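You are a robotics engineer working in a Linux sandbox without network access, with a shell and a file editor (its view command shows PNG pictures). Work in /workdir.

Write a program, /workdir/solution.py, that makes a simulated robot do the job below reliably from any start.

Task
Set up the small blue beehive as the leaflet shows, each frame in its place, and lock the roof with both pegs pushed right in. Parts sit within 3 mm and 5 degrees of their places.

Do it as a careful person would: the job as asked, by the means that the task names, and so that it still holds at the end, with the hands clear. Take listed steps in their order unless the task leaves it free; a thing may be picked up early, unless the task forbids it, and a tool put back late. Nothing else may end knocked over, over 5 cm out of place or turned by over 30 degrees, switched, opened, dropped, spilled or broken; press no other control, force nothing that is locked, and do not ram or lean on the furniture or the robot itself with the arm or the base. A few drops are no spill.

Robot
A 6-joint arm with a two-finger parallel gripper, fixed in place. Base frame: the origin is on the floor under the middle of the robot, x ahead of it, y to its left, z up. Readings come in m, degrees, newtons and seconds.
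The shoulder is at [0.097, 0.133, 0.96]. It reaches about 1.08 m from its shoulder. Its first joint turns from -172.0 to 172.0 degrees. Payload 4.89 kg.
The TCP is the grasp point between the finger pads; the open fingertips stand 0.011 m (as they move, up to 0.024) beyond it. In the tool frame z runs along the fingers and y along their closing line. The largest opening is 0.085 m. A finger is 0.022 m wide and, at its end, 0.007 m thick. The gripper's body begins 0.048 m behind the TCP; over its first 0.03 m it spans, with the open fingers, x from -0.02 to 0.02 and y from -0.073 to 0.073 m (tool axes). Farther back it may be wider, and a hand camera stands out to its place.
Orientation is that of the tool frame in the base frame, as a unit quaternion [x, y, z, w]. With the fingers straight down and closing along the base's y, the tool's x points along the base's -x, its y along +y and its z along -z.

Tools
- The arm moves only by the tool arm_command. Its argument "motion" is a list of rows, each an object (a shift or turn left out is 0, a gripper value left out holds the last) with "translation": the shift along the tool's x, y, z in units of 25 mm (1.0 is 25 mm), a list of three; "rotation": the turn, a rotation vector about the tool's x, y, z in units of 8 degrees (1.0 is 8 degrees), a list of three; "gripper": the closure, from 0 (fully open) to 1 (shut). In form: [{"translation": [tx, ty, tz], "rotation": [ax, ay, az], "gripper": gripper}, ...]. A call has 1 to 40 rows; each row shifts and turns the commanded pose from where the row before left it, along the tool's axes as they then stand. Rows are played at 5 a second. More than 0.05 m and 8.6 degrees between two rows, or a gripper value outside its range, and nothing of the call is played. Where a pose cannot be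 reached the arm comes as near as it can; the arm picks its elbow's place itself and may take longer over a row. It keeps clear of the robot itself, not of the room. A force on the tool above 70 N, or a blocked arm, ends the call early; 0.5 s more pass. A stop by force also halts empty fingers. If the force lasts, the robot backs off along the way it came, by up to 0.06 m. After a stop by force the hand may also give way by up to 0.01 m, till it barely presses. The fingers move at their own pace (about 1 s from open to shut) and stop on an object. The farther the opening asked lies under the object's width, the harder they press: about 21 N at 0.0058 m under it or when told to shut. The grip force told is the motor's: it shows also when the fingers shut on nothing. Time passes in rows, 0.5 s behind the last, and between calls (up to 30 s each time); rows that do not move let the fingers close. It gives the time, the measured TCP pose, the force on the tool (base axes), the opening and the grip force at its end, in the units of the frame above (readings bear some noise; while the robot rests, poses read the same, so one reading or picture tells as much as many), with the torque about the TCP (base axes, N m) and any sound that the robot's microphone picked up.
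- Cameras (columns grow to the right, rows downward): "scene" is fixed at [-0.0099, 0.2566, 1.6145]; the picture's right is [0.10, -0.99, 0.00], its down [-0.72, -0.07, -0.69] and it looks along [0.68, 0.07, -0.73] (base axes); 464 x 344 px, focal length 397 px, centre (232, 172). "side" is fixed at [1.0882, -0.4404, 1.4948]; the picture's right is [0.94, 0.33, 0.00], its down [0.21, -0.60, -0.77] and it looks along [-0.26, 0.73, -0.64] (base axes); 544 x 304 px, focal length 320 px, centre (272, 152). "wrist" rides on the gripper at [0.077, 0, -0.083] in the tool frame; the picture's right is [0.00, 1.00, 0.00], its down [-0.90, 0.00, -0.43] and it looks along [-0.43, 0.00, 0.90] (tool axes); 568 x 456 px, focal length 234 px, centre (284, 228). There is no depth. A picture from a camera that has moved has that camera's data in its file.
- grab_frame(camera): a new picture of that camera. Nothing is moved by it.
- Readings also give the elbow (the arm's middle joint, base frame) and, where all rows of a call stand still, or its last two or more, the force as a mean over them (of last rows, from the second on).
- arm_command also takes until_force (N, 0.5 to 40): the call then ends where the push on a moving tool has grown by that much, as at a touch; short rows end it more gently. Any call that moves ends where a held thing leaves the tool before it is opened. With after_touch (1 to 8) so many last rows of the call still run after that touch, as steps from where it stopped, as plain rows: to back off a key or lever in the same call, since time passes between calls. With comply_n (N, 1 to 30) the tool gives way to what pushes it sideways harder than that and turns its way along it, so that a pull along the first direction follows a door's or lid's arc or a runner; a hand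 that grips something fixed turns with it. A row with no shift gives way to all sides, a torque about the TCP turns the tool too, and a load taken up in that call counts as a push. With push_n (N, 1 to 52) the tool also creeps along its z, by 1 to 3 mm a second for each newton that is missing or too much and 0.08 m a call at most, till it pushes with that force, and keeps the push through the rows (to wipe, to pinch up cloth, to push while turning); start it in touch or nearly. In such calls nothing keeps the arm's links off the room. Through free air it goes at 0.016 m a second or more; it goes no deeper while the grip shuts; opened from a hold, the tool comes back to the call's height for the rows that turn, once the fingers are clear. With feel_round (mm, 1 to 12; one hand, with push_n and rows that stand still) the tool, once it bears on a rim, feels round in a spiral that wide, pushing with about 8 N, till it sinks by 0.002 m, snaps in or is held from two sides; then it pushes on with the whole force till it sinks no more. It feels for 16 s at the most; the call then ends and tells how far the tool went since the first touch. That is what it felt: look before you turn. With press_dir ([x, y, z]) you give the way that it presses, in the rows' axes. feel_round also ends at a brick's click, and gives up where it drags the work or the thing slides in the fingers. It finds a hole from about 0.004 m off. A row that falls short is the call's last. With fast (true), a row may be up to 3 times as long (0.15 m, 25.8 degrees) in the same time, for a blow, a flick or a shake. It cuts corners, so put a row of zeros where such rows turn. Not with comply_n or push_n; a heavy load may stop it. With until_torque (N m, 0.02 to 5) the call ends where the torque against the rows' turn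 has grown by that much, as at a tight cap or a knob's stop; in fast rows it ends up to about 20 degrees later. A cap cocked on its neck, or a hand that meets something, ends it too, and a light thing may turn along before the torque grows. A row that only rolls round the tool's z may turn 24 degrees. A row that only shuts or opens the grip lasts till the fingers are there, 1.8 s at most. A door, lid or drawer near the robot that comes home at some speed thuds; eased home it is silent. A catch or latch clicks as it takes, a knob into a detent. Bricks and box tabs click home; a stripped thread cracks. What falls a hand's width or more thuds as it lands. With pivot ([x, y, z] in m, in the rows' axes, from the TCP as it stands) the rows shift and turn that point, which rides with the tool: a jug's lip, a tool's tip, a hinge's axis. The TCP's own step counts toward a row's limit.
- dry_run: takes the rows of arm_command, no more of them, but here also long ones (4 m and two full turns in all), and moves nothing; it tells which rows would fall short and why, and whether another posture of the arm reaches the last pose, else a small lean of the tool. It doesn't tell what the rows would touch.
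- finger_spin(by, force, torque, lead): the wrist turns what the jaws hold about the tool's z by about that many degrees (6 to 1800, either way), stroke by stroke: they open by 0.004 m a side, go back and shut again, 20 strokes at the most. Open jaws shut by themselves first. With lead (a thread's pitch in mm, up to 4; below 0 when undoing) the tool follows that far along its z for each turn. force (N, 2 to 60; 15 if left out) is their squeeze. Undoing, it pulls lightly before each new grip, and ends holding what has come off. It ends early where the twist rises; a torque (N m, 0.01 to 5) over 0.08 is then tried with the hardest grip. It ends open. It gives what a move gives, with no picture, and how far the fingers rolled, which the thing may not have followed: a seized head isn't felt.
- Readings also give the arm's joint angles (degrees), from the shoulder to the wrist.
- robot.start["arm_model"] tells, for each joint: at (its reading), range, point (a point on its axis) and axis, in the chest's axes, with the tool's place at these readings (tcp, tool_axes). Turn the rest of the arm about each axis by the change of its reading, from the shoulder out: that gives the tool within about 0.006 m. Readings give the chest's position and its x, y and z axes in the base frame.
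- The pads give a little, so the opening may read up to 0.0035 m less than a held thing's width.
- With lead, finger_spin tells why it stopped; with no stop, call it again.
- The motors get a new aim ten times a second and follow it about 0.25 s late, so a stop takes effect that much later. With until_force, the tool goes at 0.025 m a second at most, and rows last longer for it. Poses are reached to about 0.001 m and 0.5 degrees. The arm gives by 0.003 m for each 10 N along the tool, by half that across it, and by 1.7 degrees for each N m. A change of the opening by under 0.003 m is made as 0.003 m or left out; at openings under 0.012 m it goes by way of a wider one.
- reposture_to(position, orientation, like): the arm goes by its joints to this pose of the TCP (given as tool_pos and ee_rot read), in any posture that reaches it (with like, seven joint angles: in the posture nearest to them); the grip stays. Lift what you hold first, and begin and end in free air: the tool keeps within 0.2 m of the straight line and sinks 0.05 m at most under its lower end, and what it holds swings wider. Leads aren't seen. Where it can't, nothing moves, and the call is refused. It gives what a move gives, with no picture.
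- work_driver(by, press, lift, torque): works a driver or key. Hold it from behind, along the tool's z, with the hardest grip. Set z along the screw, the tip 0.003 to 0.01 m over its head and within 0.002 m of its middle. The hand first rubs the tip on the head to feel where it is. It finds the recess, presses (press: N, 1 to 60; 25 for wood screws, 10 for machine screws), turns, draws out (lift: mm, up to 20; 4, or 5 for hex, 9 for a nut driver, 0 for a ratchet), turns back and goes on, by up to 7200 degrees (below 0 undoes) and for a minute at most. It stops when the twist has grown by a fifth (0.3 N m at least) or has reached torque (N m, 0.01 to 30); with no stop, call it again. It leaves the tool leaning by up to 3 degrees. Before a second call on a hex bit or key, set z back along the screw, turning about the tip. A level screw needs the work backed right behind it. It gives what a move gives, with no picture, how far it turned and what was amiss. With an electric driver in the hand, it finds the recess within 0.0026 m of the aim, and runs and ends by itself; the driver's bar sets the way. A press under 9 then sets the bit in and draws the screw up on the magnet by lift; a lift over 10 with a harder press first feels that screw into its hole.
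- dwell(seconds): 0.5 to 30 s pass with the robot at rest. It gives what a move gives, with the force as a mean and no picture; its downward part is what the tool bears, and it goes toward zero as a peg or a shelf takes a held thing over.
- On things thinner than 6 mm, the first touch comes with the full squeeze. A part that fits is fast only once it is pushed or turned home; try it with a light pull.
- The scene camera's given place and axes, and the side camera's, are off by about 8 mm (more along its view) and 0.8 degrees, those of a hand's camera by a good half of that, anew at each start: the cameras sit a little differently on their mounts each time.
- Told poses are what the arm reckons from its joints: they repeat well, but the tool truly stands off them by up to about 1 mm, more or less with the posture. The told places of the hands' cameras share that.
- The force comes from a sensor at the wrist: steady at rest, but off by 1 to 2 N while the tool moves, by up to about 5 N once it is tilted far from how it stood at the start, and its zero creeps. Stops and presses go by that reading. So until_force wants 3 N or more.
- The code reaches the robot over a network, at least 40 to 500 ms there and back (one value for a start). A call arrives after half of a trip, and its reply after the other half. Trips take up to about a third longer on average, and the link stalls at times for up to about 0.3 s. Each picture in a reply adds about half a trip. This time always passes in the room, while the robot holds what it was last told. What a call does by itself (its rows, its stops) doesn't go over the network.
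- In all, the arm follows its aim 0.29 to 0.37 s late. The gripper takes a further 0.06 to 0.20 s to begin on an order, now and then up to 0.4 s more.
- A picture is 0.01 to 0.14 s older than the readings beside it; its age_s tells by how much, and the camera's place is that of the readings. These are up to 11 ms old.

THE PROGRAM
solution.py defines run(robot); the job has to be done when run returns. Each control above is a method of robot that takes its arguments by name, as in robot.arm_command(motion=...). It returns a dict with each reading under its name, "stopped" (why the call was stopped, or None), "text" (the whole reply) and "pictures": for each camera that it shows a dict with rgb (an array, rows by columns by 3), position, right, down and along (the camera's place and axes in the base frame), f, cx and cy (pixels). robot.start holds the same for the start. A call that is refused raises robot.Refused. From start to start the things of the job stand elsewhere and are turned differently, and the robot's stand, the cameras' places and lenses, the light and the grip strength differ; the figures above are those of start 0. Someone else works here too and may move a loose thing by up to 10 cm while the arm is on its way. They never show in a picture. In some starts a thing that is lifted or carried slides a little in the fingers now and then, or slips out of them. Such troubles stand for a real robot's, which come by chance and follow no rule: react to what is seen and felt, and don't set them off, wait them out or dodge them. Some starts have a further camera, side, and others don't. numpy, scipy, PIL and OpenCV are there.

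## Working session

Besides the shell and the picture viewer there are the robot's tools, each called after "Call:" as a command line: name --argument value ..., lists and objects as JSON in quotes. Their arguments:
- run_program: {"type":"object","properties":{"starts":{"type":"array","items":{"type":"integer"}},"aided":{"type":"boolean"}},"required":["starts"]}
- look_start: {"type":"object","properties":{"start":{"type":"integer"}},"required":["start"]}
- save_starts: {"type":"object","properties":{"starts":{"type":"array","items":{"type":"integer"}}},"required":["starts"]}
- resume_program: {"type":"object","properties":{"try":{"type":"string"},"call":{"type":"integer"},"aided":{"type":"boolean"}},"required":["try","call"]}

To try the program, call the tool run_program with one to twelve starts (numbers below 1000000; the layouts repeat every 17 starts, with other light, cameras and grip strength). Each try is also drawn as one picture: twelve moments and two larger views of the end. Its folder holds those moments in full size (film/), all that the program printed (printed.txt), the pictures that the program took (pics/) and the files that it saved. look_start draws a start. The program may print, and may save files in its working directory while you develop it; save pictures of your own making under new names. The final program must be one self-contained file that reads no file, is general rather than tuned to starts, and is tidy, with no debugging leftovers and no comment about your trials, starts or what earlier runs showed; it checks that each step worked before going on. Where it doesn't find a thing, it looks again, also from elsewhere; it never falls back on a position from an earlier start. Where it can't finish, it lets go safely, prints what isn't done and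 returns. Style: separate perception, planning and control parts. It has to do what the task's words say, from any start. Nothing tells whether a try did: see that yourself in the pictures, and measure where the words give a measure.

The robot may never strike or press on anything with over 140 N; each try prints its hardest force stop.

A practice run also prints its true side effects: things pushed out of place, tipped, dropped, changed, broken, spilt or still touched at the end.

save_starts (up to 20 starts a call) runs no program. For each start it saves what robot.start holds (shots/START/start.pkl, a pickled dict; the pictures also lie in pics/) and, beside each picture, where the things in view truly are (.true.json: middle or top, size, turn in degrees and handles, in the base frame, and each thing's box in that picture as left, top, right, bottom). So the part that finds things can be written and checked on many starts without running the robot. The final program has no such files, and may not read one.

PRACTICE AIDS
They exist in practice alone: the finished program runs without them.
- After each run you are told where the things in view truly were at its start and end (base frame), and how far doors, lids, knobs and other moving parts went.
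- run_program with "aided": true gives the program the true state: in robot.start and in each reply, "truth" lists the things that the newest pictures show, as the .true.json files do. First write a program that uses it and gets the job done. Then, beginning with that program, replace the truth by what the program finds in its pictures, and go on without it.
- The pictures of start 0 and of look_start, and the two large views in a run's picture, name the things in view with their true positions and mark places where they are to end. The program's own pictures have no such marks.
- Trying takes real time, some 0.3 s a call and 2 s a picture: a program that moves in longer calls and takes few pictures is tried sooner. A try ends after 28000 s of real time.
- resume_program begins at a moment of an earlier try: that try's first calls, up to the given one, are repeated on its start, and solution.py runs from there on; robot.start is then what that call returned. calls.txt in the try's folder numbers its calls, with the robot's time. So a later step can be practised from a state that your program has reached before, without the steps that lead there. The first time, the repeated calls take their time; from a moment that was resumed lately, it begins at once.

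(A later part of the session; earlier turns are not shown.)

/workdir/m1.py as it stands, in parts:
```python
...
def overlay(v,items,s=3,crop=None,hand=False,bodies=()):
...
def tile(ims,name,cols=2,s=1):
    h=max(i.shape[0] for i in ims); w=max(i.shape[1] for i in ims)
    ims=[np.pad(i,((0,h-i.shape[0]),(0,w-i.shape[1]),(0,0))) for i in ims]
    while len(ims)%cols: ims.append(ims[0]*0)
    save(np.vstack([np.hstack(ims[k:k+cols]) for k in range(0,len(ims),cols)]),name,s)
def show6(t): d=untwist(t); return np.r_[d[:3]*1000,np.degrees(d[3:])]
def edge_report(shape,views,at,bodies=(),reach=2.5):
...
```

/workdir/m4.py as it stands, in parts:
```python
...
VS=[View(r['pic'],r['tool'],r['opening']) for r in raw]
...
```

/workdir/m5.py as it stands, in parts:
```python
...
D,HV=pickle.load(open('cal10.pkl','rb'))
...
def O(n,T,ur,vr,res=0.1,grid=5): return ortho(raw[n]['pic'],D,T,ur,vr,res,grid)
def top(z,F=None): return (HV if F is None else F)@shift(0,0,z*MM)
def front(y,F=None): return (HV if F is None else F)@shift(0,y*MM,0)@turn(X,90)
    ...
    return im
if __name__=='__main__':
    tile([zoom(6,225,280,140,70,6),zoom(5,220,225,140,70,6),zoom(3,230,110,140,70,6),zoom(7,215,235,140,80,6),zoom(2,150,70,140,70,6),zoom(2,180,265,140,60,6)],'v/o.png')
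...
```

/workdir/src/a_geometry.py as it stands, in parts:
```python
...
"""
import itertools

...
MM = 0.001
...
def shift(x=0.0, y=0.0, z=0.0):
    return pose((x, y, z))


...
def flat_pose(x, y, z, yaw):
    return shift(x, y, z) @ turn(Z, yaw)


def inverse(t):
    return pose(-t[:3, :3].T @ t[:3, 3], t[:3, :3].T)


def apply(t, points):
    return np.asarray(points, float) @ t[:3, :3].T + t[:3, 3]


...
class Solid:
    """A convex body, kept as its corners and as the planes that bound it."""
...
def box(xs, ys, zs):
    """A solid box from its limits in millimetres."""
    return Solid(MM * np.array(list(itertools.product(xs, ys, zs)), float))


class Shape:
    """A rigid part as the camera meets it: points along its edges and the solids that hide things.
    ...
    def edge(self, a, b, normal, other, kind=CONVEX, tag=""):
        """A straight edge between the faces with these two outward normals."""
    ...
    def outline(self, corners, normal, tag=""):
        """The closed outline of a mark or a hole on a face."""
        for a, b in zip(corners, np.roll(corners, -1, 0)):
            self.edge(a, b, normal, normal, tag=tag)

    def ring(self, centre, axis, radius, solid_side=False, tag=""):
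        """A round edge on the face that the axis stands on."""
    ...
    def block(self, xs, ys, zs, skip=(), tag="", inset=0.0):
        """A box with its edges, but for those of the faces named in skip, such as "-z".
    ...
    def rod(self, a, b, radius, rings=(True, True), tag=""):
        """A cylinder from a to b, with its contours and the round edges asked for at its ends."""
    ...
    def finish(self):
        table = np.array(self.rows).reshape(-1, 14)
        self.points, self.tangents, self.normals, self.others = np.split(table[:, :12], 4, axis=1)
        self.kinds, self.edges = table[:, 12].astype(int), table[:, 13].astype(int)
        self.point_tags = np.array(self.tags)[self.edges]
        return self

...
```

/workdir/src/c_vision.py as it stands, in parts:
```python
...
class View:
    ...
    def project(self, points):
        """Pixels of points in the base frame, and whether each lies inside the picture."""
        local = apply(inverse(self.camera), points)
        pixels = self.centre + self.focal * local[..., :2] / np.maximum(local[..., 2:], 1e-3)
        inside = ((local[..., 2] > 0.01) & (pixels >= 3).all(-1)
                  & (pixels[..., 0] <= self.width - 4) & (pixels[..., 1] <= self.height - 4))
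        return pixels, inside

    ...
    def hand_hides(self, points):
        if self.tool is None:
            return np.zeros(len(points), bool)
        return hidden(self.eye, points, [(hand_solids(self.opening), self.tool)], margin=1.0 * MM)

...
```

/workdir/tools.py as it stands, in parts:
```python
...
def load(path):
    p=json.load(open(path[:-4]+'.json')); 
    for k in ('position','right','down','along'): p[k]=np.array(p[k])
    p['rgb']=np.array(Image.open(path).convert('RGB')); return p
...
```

View /workdir/v/o.png

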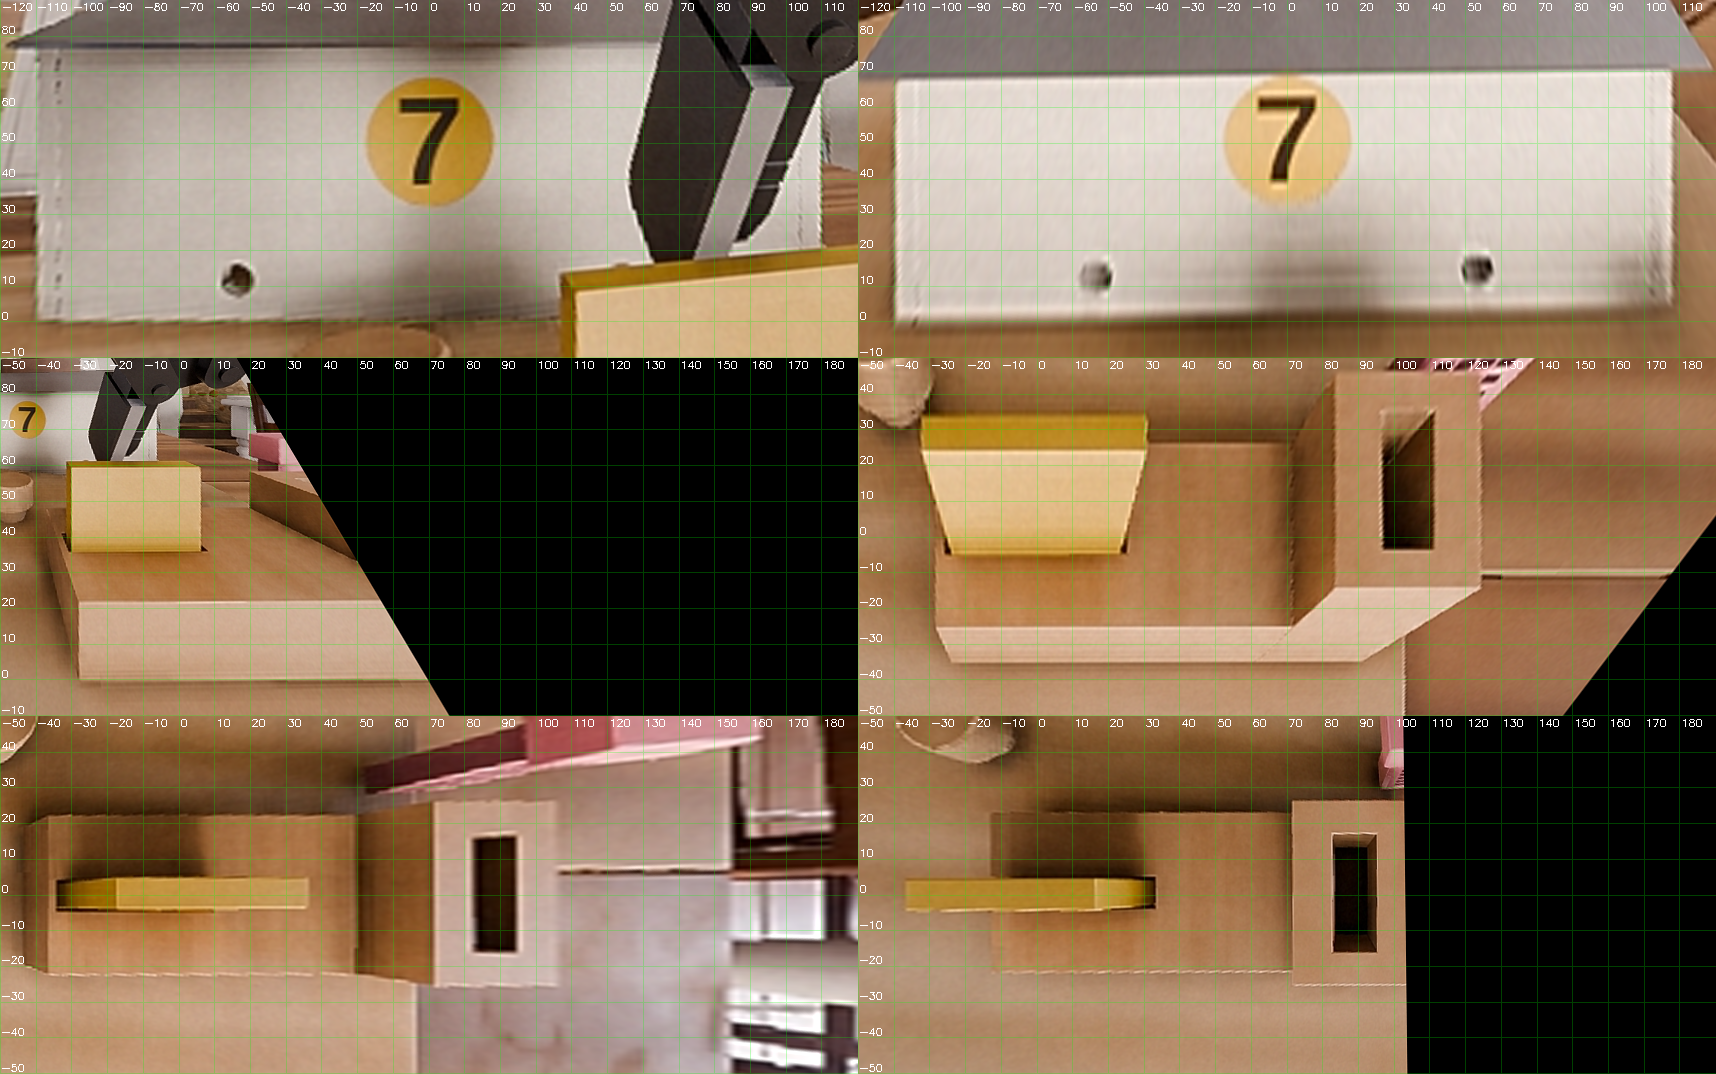

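```bash
cd /workdir && cp src/b_shapes.py old_b.py && cat > src/b_shapes.py <<'EOF'
# ======================================================================================
# Shapes
# ======================================================================================

def rectangle(x, y, z, middle=0.0):
    return np.array([(middle - x, -y, z), (middle + x, -y, z), (middle + x, y, z), (middle - x, y, z)], float)


def hive_shape():
    """Origin under the middle of the rim; x to the right and y to the back, as seen from the entrance."""
    shape = Shape(3)
    for side in (-1, 1):
        shape.solids += [box((side * 90, side * 102), (-67, 67), (12, 116)),
                         box((-102, 102), (side * 61, side * 67), (12, 116)),
                         box((-102, 102), (side * 55, side * 67), (12, 98))]
        shape.edge((-102, side * 67, 116), (102, side * 67, 116), Z, side * Y, tag="rim")
        shape.edge((side * 102, -67, 116), (side * 102, 67, 116), Z, side * X, tag="rim")
        shape.edge((-90, side * 61, 116), (90, side * 61, 116), Z, -side * Y, tag="inside")
        shape.edge((side * 90, -61, 116), (side * 90, 61, 116), Z, -side * X, tag="inside")
        shape.edge((-82, side * 55, 98), (82, side * 55, 98), Z, -side * Y, tag="inside")
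        for end in (-1, 1):
            shape.edge((side * 102, end * 67, 12), (side * 102, end * 67, 116), side * X, end * Y, tag="corner")
            for x in (12, 24, 48, 60):
                shape.edge((side * x, end * 55, 98), (side * x, end * 55, 103), -end * Y, -end * Y, tag="inside")
        shape.edge((side * 33, -67, 12), (side * 102, -67, 12), -Y, Z, Shape.CONCAVE, "foot")
        shape.ring((side * 54, -67, 86), -Y, 4.5, tag="hole")
        shape.solids += [box((side * 25.3, side * 32), (-80, -67), (12, 40)),
                         box((side * 19, side * 32), (-80, -77), (12, 40))]
        shape.edge((side * 32, -80, 12), (side * 32, -80, 39.5), -Y, side * X, tag="guide")
        shape.edge((side * 19, -80, 12), (side * 19, -80, 39.5), -Y, -side * X, tag="guide")
        shape.edge((side * 32, -80, 40), (side * 32, -67, 40), Z, side * X, tag="guide")
        shape.edge((side * 19, -80, 12), (side * 32, -80, 12), -Y, Z, Shape.CONCAVE, "guide")
        shape.block(sorted((side * 102, side * 118)), (-50, 50), (60, 72), skip=("+-"[side > 0] + "x",), tag="wood")
    shape.block((-102, 102), (-100, 67), (0, 12), skip=("+y", "-z"), tag="wood")
    return shape.finish()


def frame_shape(kind):
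    """Origin in the middle of the top; y along the top bar."""
    shape = Shape(3)
    if kind == "feeder":
        shape.block((-11, 11), (-60, 60), (-12, 0), skip=("-z",), tag="bar")
        shape.block((-11, 11), (-48, 48), (-85, -12), skip=("+z",), tag="body")
        shape.outline(rectangle(8, 45, 0), Z, "mark")
    else:
        shape.block((-11, 11), (-60, 60), (-12, 0), tag="bar")
        shape.block((-9, 9), (-48, 48), (-85, -12), skip=("+z",), tag="body")
    if kind == "honey":
        shape.outline(rectangle(7, 35, 0), Z, "mark")
    return shape.finish()


def gate_shape():
    shape = Shape(2)
    shape.block((-24, 24), (-4, 4), (0, 52), skip=("-z",))
    return shape.finish()


def holder_shape():
    """The stand that the gate comes in, in the gate's frame. It also has a socket for the queen cage."""
    shape = Shape(3)
    shape.block((-30, 70), (-26, 26), (0, 22), skip=("-z", "+x"))
    shape.block((70, 104), (-26, 26), (0, 40), skip=("-z",))
    shape.outline(rectangle(6, 16, 40, 88), Z, "socket")
    return shape.finish()


def crown_shape():
    shape = Shape(2.5)
    shape.block((-102, 102), (-67, 67), (3, 9), skip=("-z",), tag="board")
    shape.outline(rectangle(6, 16, 9, -18), Z, "slot")
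    shape.ring((72, 0, 9), Z, 10.5, tag="hole")
    shape.rod((24, 0, 15), (24, 0, 29), 10, tag="knob")
    return shape.finish()


def cork_shape():
    shape = Shape(2)
    shape.rod((0, 0, 8), (0, 0, 23), 14, tag="head")
    shape.rod((0, 0, 0), (0, 0, 8), 9.5, (True, False), "stub")
    return shape.finish()


def cage_shape():
    shape = Shape(2)
    shape.block((-8, 8), (-18, 18), (42, 54), tag="head")
    shape.block((-5, 5), (-15, 15), (0, 42), skip=("+z",), tag="body")
    return shape.finish()


def peg_shape():
    """Origin on the axis, where the pin leaves the head; y along the pin."""
    shape = Shape(1.5)
    shape.block((-8, 8), (-24, 0), (-8, 8), tag="head", inset=1.5)
    shape.rod((0, 0, 0), (0, 17, 0), 3.5, (False, False), "pin")
    return shape.finish()


def roof_shape():
    shape = Shape(4)
    shape.block((-109.5, 109.5), (-74.5, 74.5), (0, 78), skip=("+z",), tag="wall")
    shape.solids.append(Solid(MM * np.array([(x, y, z) for x in (-114, 114)
                                             for y, z in ((-81, 78), (81, 78), (0, 100))])))
    for side in (-1, 1):
        slope = (0, side * 22, 81)
        shape.edge((-114, side * 81, 78), (114, side * 81, 78), slope, -Z, tag="top")
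        for end in (-1, 1):
            shape.edge((end * 114, side * 81, 78), (end * 114, 0, 100), slope, end * X, tag="top")
        shape.ring((side * 54, -74.5, 12), -Y, 4.5, tag="front")
    shape.ring((0, -74.5, 50), -Y, 18, tag="front")
    shape.block((-50, 50), (-7, 7), (98, 118), tag="handle", inset=1.5)
    return shape.finish()


EOF
cat old_b.py >> src/b_shapes.py
cat > m6.py <<'EOF'
from m5 import *
import sys
items={'hive':(hive_shape(),HV,[0,1,2,3,4,5,6,7,8,9,10,11,12,13],STANDING),
 'wax':(frame_shape('wax'),flat_pose(0.257,0.656,0.849,-45),[14,15,16,17,18],STANDING),
 'honey':(frame_shape('honey'),flat_pose(0.289,0.623,0.849,-45),[14,15,16,17,18],STANDING),
 'feeder':(frame_shape('feeder'),flat_pose(0.322,0.59,0.849,-45),[14,15,16,17,18],STANDING),
 'gate':(gate_shape(),flat_pose(0.607,0.065,0.752,-45),[26,27,28,31,36],STANDING),
 'holder':(holder_shape(),flat_pose(0.607,0.065,0.752,-45),[26,27,28,31,32,33,34,36],STANDING),
 'crown':(crown_shape(),flat_pose(0.201,0.463,0.752,-45),[19,20,21,22,0],STANDING),
 'cork':(cork_shape(),flat_pose(0.617,0.139,0.752,-45),[29,30,31,27,26],STANDING),
 'cage':(cage_shape(),flat_pose(0.719,0.015,0.752,-131),[32,33,34,27,38],STANDING),
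 'peg':(peg_shape(),flat_pose(0.459,0.2,0.760,-137)@shift(0,0.0015,0),[23,24,25,5,6,4],STANDING),
 'roof':(roof_shape(),flat_pose(0.752,0.219,0.752,-62),[35,36,37,38,31,27],STANDING)}
def short_report(shape,views,at,bodies):
    import io,contextlib,re
    b=io.StringIO()
    with contextlib.redirect_stdout(b): edge_report(shape,views,at,bodies)
    for l in b.getvalue().splitlines():
        v=[np.array(x.split(),float) for x in re.findall(r'\[(.*?)\]',l)]
        d=v[1]-v[0]
        if np.any((np.abs(d)>0.35)&(np.abs(d)>1.5*v[2])): print('   ',l[:18],v[0].round(1),'d',d.round(1),'sd',v[2].round(1))
if __name__=='__main__':
    ims=[]
    for name in sys.argv[1:]:
        shape,at,ns,free=items[name]; vs=[VS[n] for n in ns]
        bodies=[(items[k][0].solids,items[k][1]) for k in (['holder'] if name in('gate','cage') else ['gate'] if name=='holder' else [])]
        f=fit(shape,vs,at,free,bodies=bodies); print(name,show6(inverse(at)@f.at),round(f.support,2))
        short_report(shape,vs,f.at,bodies)
        for v in vs[:3]:
            im=overlay(v,[(shape,f.at)],s=4,crop=10,bodies=bodies); k=min(420/im.shape[0],560/im.shape[1]); ims.append(cv2.resize(im,None,fx=k,fy=k,interpolation=cv2.INTER_AREA))
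    tile(ims,'v/o.png',cols=3)
EOF
python m6.py hive wax honey feeder gate holder crown cork cage peg roof
```

```text
hive [ 0.08  0.06  0.01  0.03 -0.02  0.  ] 0.9
      6 inside   dir z [-12.  -55.  100.5] d [-0.  -0.4  0. ] sd [0.2 0.2 3. ]
      7 inside   dir z [-24.  -55.  100.5] d [-0.3 -1.1  0. ] sd [0.2 0.2 3. ]
      9 inside   dir z [-60.  -55.  100.5] d [ 0.1 -0.5  0. ] sd [0.1 0.1 3. ]
     11 inside   dir z [-12.   55.  100.5] d [0.2 0.7 0. ] sd [0.1 0.3 3. ]
     13 inside   dir z [-48.   55.  100.5] d [0.1 0.5 0. ] sd [0.1 0.2 3. ]
     18 guide    dir z [-19.  -80.   25.8] d [0.2 0.4 0. ] sd [0.1 0.2 3. ]
     19 guide    dir y [-32.  -73.5  40. ] d [ 0.1  0.  -0.5] sd [0.1 3.  0.2]
     20 guide    dir x [-25.5 -80.   12. ] d [ 0.  -0.2  0.6] sd [3.  0.3 0.4]
     26 wood     dir y [-118.    0.   72.] d [-0.4  0.   0.4] sd [0.2 3.  2. ]
     27 wood     dir z [-118.  -50.   66.] d [-0.5 -1.7  0. ] sd [0.2 0.4 3. ]
     30 rim      dir y [102.   0. 116.] d [ 0.2  0.  -0.7] sd [0.1 3.  0.2]
     38 inside   dir z [ 60.  -55.  100.5] d [0.4 0.2 0. ] sd [0.1 0.2 3. ]
     46 guide    dir z [ 32.  -80.   25.8] d [0.  0.4 0. ] sd [0.1 0.2 3. ]
     47 guide    dir z [ 19.  -80.   25.8] d [0.2 0.4 0. ] sd [0.1 0.2 3. ]
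     49 guide    dir x [ 25.5 -80.   12. ] d [ 0.  -0.3  0.8] sd [3.  0.3 0.4]
     55 wood     dir y [118.   0.  72.] d [-0.   0.  -3.6] sd [0.2 3.  2. ]
     58 wood     dir x [   0. -100.   12.] d [-0.  -0.   0.9] sd [3.  0.1 0.2]
     60 wood     dir y [102.  -16.5  12. ] d [ 0.2  0.  -0.6] sd [0.2 3.  0.3]
     61 wood     dir z [-102. -100.    6.] d [-0.   0.4  0. ] sd [0.2 0.2 3. ]
wax [-0.31 -0.55  0.    0.01  0.08  0.21] 0.76
      1 bar      dir x [  0. -60.   0.] d [-0.   0.3  0.6] sd [3.  0.1 0.2]
     12 body     dir x [  0. -48. -85.] d [ 0.  -2.2 -0.5] sd [3.  0.7 2.9]
     17 body     dir z [ -9.   48.  -48.5] d [-0.2  1.   0. ] sd [3.  0.6 3. ]
     18 body     dir z [  9.  -48.  -48.5] d [-0.1 -0.4  0. ] sd [0.5 0.2 3. ]
     19 body     dir z [  9.   48.  -48.5] d [0.  0.8 0. ] sd [0.5 0.3 3. ]
honey [-0.33  0.34 -0.03  0.   -0.05  0.15] 0.78
      1 bar      dir x [  0. -60.   0.] d [-0.   0.2  0.9] sd [3.  0.1 0.3]
     15 body     dir y [  9.   0. -85.] d [-0.6 -0.  -5.8] sd [0.4 3.  1.4]
     17 body     dir z [ -9.   48.  -48.5] d [-2.4 -1.5  0. ] sd [0.5 0.3 3. ]
     18 body     dir z [  9.  -48.  -48.5] d [0.3 0.7 0. ] sd [0.3 0.3 3. ]
     19 body     dir z [  9.   48.  -48.5] d [-0.2  1.1  0. ] sd [0.3 0.3 3. ]
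feeder [-0.97  0.62 -0.2   0.04  0.08  0.16] 0.76
      2 bar      dir y [-11.  -0.   0.] d [0.  0.  0.7] sd [0.1 3.  0.2]
      8 body     dir x [  0. -48. -85.] d [-0.  -2.3 -0.5] sd [3.  0.7 2.9]
     10 body     dir y [-11.   0. -85.] d [ 1.8 -0.  -2.4] sd [0.4 3.  0.7]
     12 body     dir z [-11.  -48.  -48.5] d [-1.7  2.1  0. ] sd [0.4 0.4 3. ]
     16 mark     dir x [ -0. -45.   0.] d [ 0.  -0.1 -2.6] sd [3.  0.1 0.2]
     17 mark     dir y [ 8. -0.  0.] d [-0.4  0.  -0.7] sd [0.1 3.  0.4]
     19 mark     dir y [-8.  0.  0.] d [ 0.4  0.  -0.5] sd [0.1 3.  0.4]
gate [-0.39  0.31  0.2   0.02 -0.01  0.23] 0.89
      2          dir y [-24.   0.  52.] d [-0.1  0.  -0.8] sd [0.1 3.  0.2]
      7          dir z [24.  4. 26.] d [ 2.2 -0.1  0. ] sd [0.4 0.2 3. ]
holder [ 1.61  0.29 -0.13 -0.07 -0.13  0.06] 0.79
      0          dir x [ 20. -26.  22.] d [0.  0.1 0.7] sd [3.  0.1 0.1]
      4          dir z [-30.  26.  11.] d [0.7 0.4 0. ] sd [0.2 0.3 3. ]
      6          dir x [87. 26. 40.] d [ 0.  -0.1  0.4] sd [3.  0.1 0.2]
      8          dir y [104.   0.  40.] d [ 0.7  0.  -0. ] sd [0.1 3.  0.2]
     11          dir z [104. -26.  20.] d [1.2 0.4 0. ] sd [0.2 0.1 3. ]
     12          dir z [104.  26.  20.] d [ 1.1 -0.   0. ] sd [0.2 0.2 3. ]
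     13 socket   dir x [ 88. -16.  40.] d [ 0.  -0.5  0.1] sd [3.  0.1 0.2]
     14 socket   dir y [94.  0. 40.] d [-0.4  0.  -0.3] sd [0.1 3.  0.2]
     15 socket   dir x [88. 16. 40.] d [ 0.   0.4 -0.7] sd [3.  0.1 0.2]
crown [-0.16  0.65  1.88 -0.03  0.01  0.23] 0.8
      0 board    dir x [ -0. -67.   9.] d [0.  0.2 0.4] sd [3.  0.1 0.2]
     49 knob     dir x [24.  0. 15.] d [-1.1 -0.1  1. ] sd [0.2 0.2 0.3]
     50 knob     dir x [24. -0. 29.] d [-0.5 -0.1 -1.4] sd [0.2 0.2 0.3]
cork [-0.28  0.97  1.08 -0.01  0.01 -6.91] 0.71
     37 head     dir x [-0. -0. 23.] d [ 0.4  0.4 -0.3] sd [0.2 0.3 0.3]
     74 stub     dir x [-0.  0.  0.] d [ 0.1 -0.8  0.8] sd [0.2 0.5 0.5]
cage [-0.66  0.39 -0.64  0.04  0.03 -0.02] 0.77
      0 head     dir x [  0. -18.  42.] d [-0.  -0.5 -0.9] sd [3.  0.4 0.5]
      5 head     dir y [ 8.  0. 42.] d [-0.5 -0.  -2.3] sd [0.3 3.  0.6]
      6 head     dir y [-8.  0. 54.] d [0.5 0.  0.3] sd [0.1 3.  0.3]
      7 head     dir y [ 8.  0. 54.] d [-0.3  0.   1. ] sd [0.1 3.  0.3]
     12 body     dir x [  0. -15.   0.] d [ 0.  -0.3  1.7] sd [3.  0.5 0.7]
     15 body     dir y [ 5. -0.  0.] d [-0.   0.   1.7] sd [0.3 3.  0.9]
peg [-0.9   0.4  -0.11 -0.01 -0.02  0.14] 0.85
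      3 head     dir x [-0.  -0.4  7.6] d [ 0.  -0.6  0.1] sd [3.  0.1 0.2]
      5 head     dir y [  7.6 -12.   -7.6] d [0.6 0.  1. ] sd [0.3 3.  0.6]
      7 head     dir y [  7.6 -12.    7.6] d [-0.1  0.   0.6] sd [0.1 3.  0.2]
      8 head     dir z [ -7.6 -23.6  -0. ] d [ 0.7 -0.2  0. ] sd [0.2 0.3 3. ]
roof [-0.36 -0.2   0.29  0.1   0.05  0.42] 0.87
      6 wall     dir z [109.5 -74.5  39. ] d [0.7 0.3 0. ] sd [0.3 0.5 3. ]
      8 top      dir x [  0. -81.  78.] d [ 0.   0.2 -0.6] sd [3.  0.1 0.2]
     16 front    dir x [ -0.  -74.5  50. ] d [-0.3 -0.8 -0.2] sd [0.2 0.4 0.4]
     17 handle   dir x [ 0.  -6.6 98.4] d [ 0.  -1.   0.8] sd [3.  0.3 0.3]
     20 handle   dir x [  0.    6.6 117.6] d [-0.   0.5  0. ] sd [3.  0.2 0.3]
     23 handle   dir y [-49.6   0.  117.6] d [ 0.7 -0.   0.5] sd [0.2 3.  0.5]
     24 handle   dir y [ 49.6   0.  117.6] d [-0.9  0.  -0.3] sd [0.2 3.  0.4]
     25 handle   dir z [-49.6  -6.6 108. ] d [ 0.2 -0.5  0. ] sd [0.3 0.2 3. ]
```

```bash
cd /workdir && sed -i 's/shape.block((-102, 102), (-67, 67), (3, 9)/shape.block((-102, 102), (-67, 67), (5, 11)/; s/rectangle(6, 16, 9, -18)/rectangle(6, 16, 11, -18)/; s/shape.ring((72, 0, 9), Z, 10.5/shape.ring((72, 0, 11), Z, 10.5/; s/shape.rod((24, 0, 15), (24, 0, 29), 10/shape.rod((23, 0, 17), (23, 0, 29), 10/' src/b_shapes.py && python m6.py crown cork cage peg && python - <<'EOF'
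from m5 import *
PG=flat_pose(0.459,0.2,0.760,-137)@shift(-0.0009,0.0019,0)
CR=flat_pose(0.201,0.463,0.752,-45)@shift(-0.00016,0.00065,0)
tile([O(23,top(0,PG),(-12,12),(-28,26),0.1,2),O(24,top(0,PG),(-12,12),(-28,26),0.1,2),O(25,top(0,PG),(-12,12),(-28,26),0.1,2),O(23,top(8,PG),(-12,12),(-28,26),0.1,2),O(20,front(-67,CR),(-110,-86),(-20,30),0.1,2),O(31,front(0,flat_pose(0.617,0.139,0.752,-45)@shift(-0.0003,0.001,0)),(-16,16),(-12,36),0.1,2)],'v/o2.png',cols=6)
EOF
```

```text
crown [-0.12  0.62 -0.04 -0.03  0.02  0.2 ] 0.82
      2 board    dir y [-102.    0.   11.] d [-0.2  0.  -0.4] sd [0.1 3.  0.2]
      8 slot     dir x [-18. -16.  11.] d [ 0.   0.3 -0.4] sd [3.  0.1 0.2]
     49 knob     dir x [23.  0. 17.] d [-0.5  0.1  0.8] sd [0.2 0.2 0.3]
     50 knob     dir x [23. -0. 29.] d [-0.1  0.2 -0.9] sd [0.2 0.2 0.3]
cork [-0.28  0.97  1.08 -0.01  0.01 -6.91] 0.71
     37 head     dir x [-0. -0. 23.] d [ 0.4  0.4 -0.3] sd [0.2 0.3 0.3]
     74 stub     dir x [-0.  0.  0.] d [ 0.1 -0.8  0.8] sd [0.2 0.5 0.5]
cage [-0.66  0.39 -0.64  0.04  0.03 -0.02] 0.77
      0 head     dir x [  0. -18.  42.] d [-0.  -0.5 -0.9] sd [3.  0.4 0.5]
      5 head     dir y [ 8.  0. 42.] d [-0.5 -0.  -2.3] sd [0.3 3.  0.6]
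      6 head     dir y [-8.  0. 54.] d [0.5 0.  0.3] sd [0.1 3.  0.3]
      7 head     dir y [ 8.  0. 54.] d [-0.3  0.   1. ] sd [0.1 3.  0.3]
     12 body     dir x [  0. -15.   0.] d [ 0.  -0.3  1.7] sd [3.  0.5 0.7]
     15 body     dir y [ 5. -0.  0.] d [-0.   0.   1.7] sd [0.3 3.  0.9]
peg [-0.9   0.4  -0.11 -0.01 -0.02  0.14] 0.85
      3 head     dir x [-0.  -0.4  7.6] d [ 0.  -0.6  0.1] sd [3.  0.1 0.2]
      5 head     dir y [  7.6 -12.   -7.6] d [0.6 0.  1. ] sd [0.3 3.  0.6]
      7 head     dir y [  7.6 -12.    7.6] d [-0.1  0.   0.6] sd [0.1 3.  0.2]
      8 head     dir z [ -7.6 -23.6  -0. ] d [ 0.7 -0.2  0. ] sd [0.2 0.3 3. ]
```

View /workdir/v/o.png

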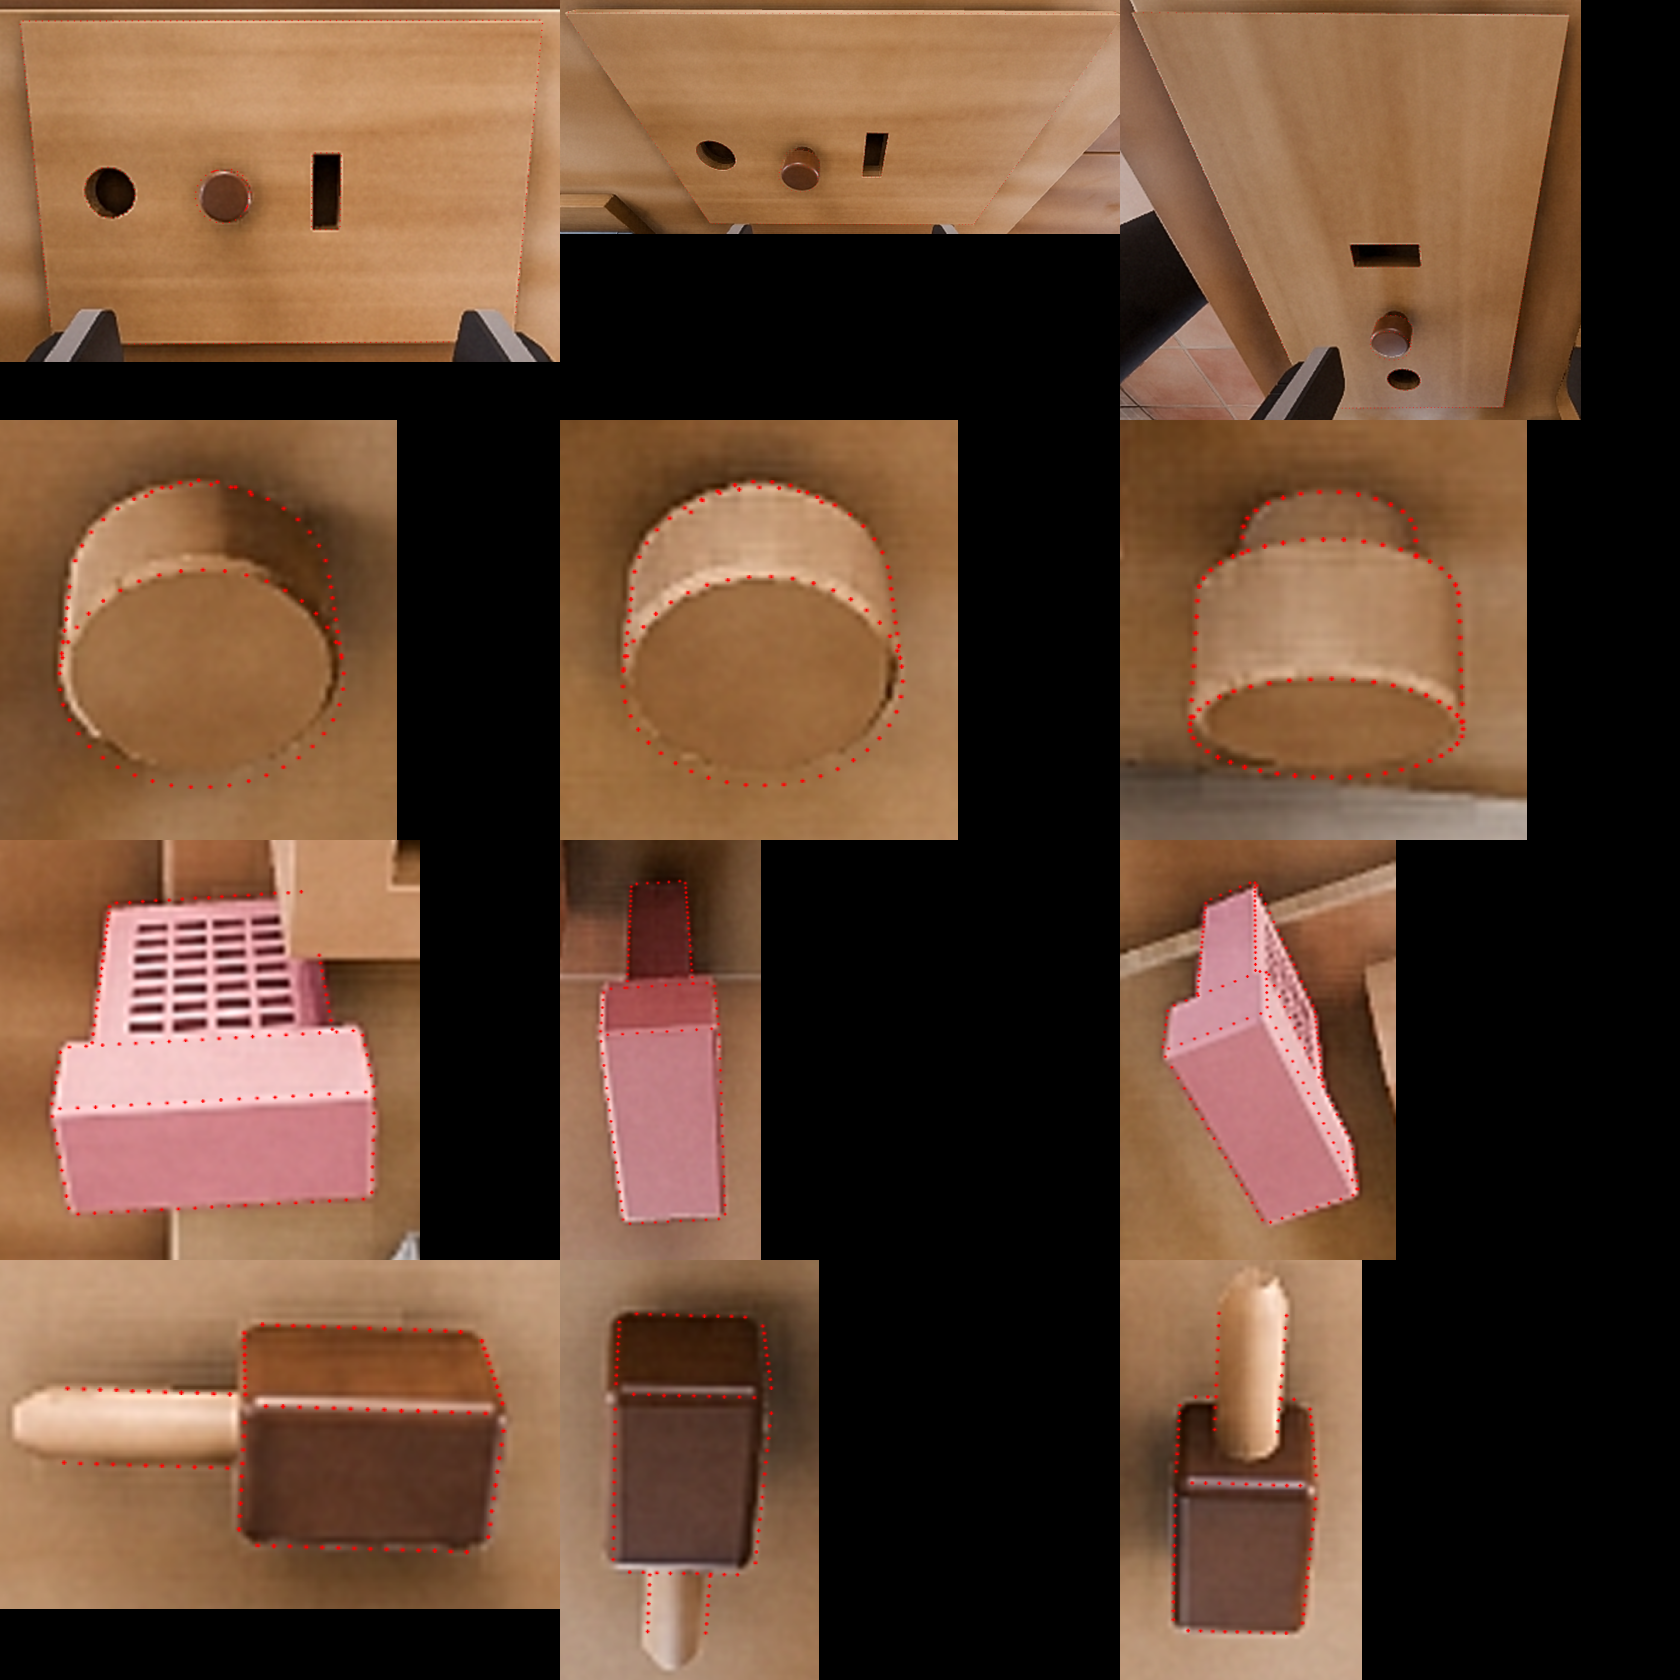

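View /workdir/v/o2.png

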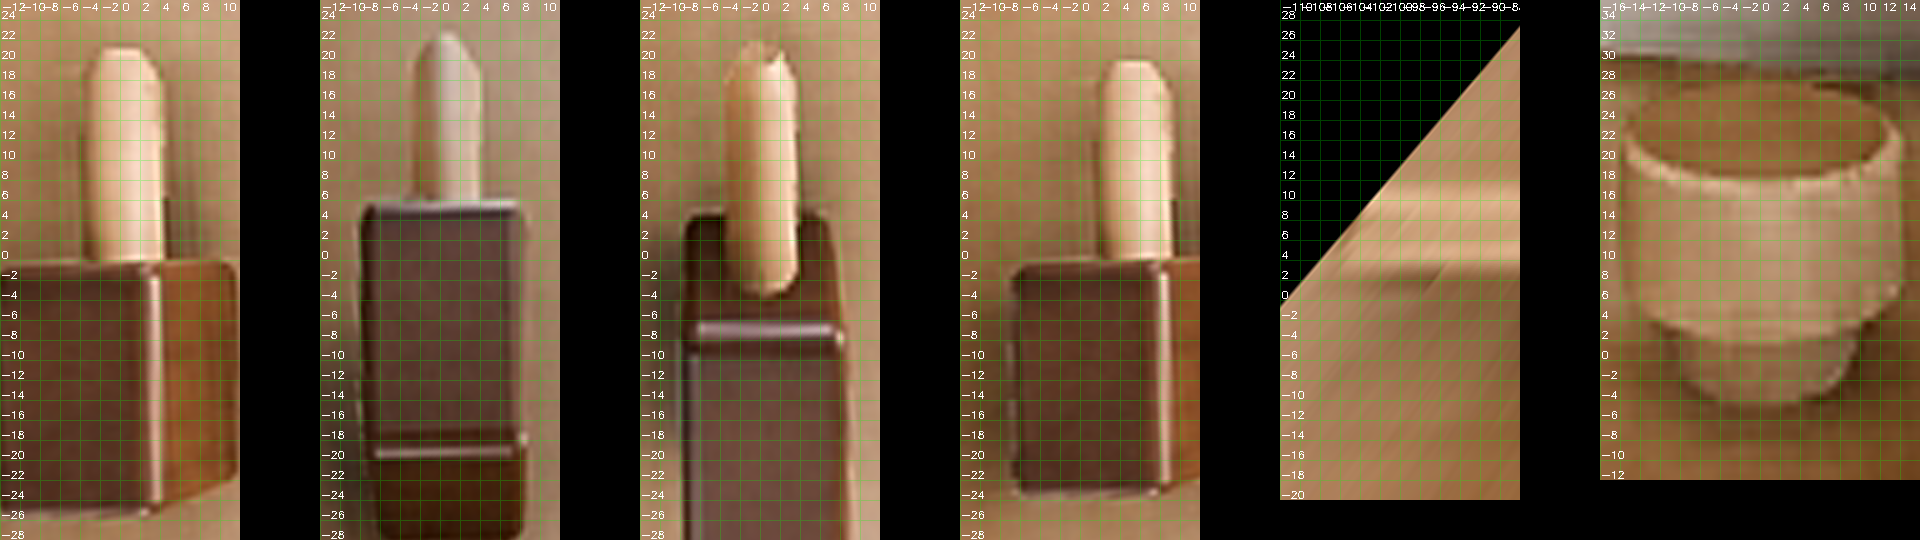

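```bash
cd /workdir && ls runs/007_start10 runs/007_start10/film | head -40; python - <<'EOF'
from m1 import *
import glob
fs=sorted(glob.glob('runs/007_start10/film/*'))
ims=[np.array(Image.open(f).convert('RGB')) for f in fs if f.endswith(('png','jpg'))]
print([i.shape for i in ims])
tile([ims[i] for i in (2,6,8,9)],'v/o.png',cols=2,s=1.2)
EOF
```

```text
runs/007_start10:
calls.txt
film
film.png
pics
printed.txt
solution.py
views.pkl

runs/007_start10/film:
00_0s.png
01_18s.png
02_39s.png
03_76s.png
04_106s.png
05_127s.png
06_146s.png
07_173s.png
08_206s.png
09_244s.png
10_286s.png
11_337s.png
[(400, 640, 3), (400, 640, 3), (400, 640, 3), (400, 640, 3), (400, 640, 3), (400, 640, 3), (400, 640, 3), (400, 640, 3), (400, 640, 3), (400, 640, 3), (400, 640, 3), (400, 640, 3)]
```

View /workdir/v/o.png

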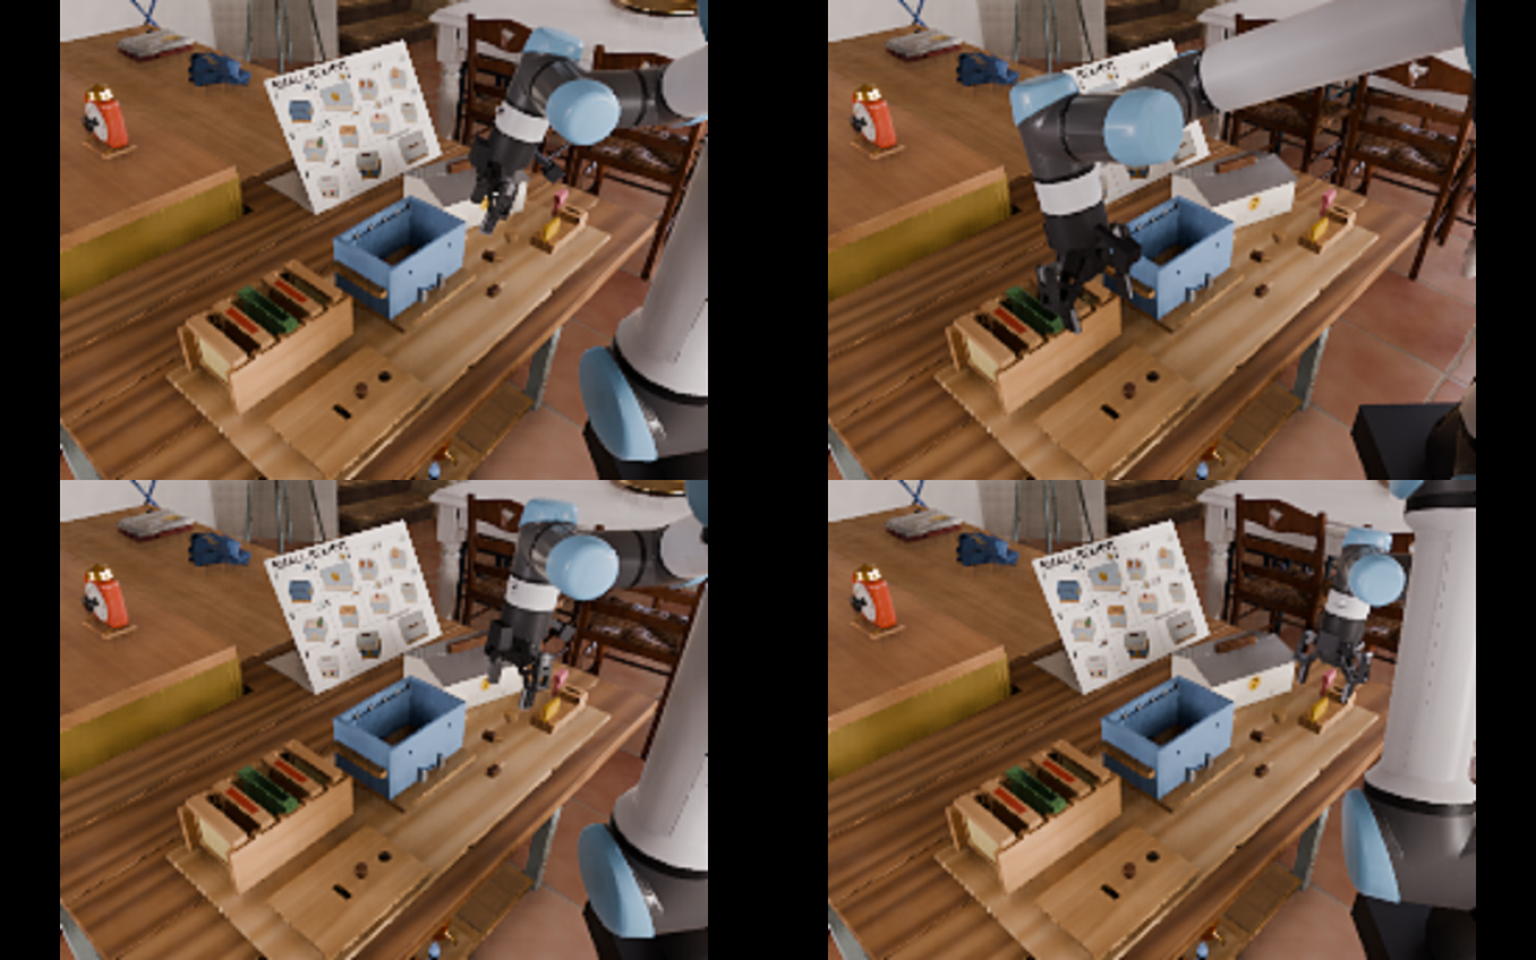

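```bash
cd /workdir && python - <<'EOF'
import re
s=open('src/b_shapes.py').read()
i=s.index('def fingertip')
s=s[:i]+'''def fingertip(opening):
    """How far the fingertips stand beyond the TCP."""
    return -0.0329 + np.sqrt(0.0571 ** 2 - (opening / 2 - 0.006) ** 2)


@functools.cache
def hand_solids(millimetres):
    """The gripper at an opening, in the tool frame: pad, bracket and two links for each finger, then the palm."""
    half, tip = millimetres / 2, fingertip(millimetres * MM) / MM
    solids = []
    for side in (-1, 1):
        for corners in (
                [(11, half, tip), (11, half + 7, tip), (11, half, tip - 38), (11, half + 7, tip - 38)],
                [(8, half + 7, tip - 14), (8, half + 12, tip - 24), (8, half + 7, tip - 45), (8, half + 22, tip - 45)],
                [(20, half + 1, tip - 44), (20, half + 7, tip - 38), (20, half + 14, tip - 42), (20, 5, -80), (20, 20, -84)],
                [(14, half + 7, tip - 42), (14, half + 26, tip - 43), (14, half + 31, tip - 52), (14, 20, -88),
                 (14, 47 + 0.5 * half, -88)]):
            solids.append(Solid(MM * np.array([(sign * x, side * y, z) for x, y, z in corners for sign in (-1, 1)])))
    return solids + [box((-30, 30), (-22, 22), (-90, -62))]
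'''
open('src/b_shapes.py','w').write(s)
s=open('src/a_geometry.py').read().replace('import itertools','import functools\nimport itertools'); open('src/a_geometry.py','w').write(s)
s=open('src/c_vision.py').read().replace('hand_solids(self.opening)','hand_solids(round(self.opening / MM))'); open('src/c_vision.py','w').write(s)
EOF
python - <<'EOF'
from m5 import *
import json,glob
names=set()
for f in glob.glob('shots/*/pics/*.true.json'):
    t=json.load(open(f)); t=t if isinstance(t,list) else t.get('things',t)
    for o in t: names.add(o['name'])
print(names)
hv=[VS[23]]+[V(n,'006_start10',o,D) for n,o in ((44,0.0512),(50,0.0252),(54,0.0084))]
def ov(v):
    s=3
    im=cv2.resize((255*(v.rgb/255.)**0.6).astype(np.uint8),None,fx=s,fy=s,interpolation=cv2.INTER_CUBIC)
    for so in hand_solids(round(v.opening/MM)):
        px=v.project(apply(v.tool,so.corners))[0]
        h=cv2.convexHull(((px+0.5)*s-0.5).astype(np.float32)).astype(np.int32); cv2.polylines(im,[h],True,(0,255,0),1)
    return im[230*s:,:300*s]
tile([ov(v) for v in hv],'v/o.png')
EOF
```

```text
{'hive board', 'queen cage', 'entrance gate', 'hive body', 'crown board', 'frame feeder', 'roof peg', 'hive roof', 'pale wax frame', 'red-marked honey frame', 'cork bung'}
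```

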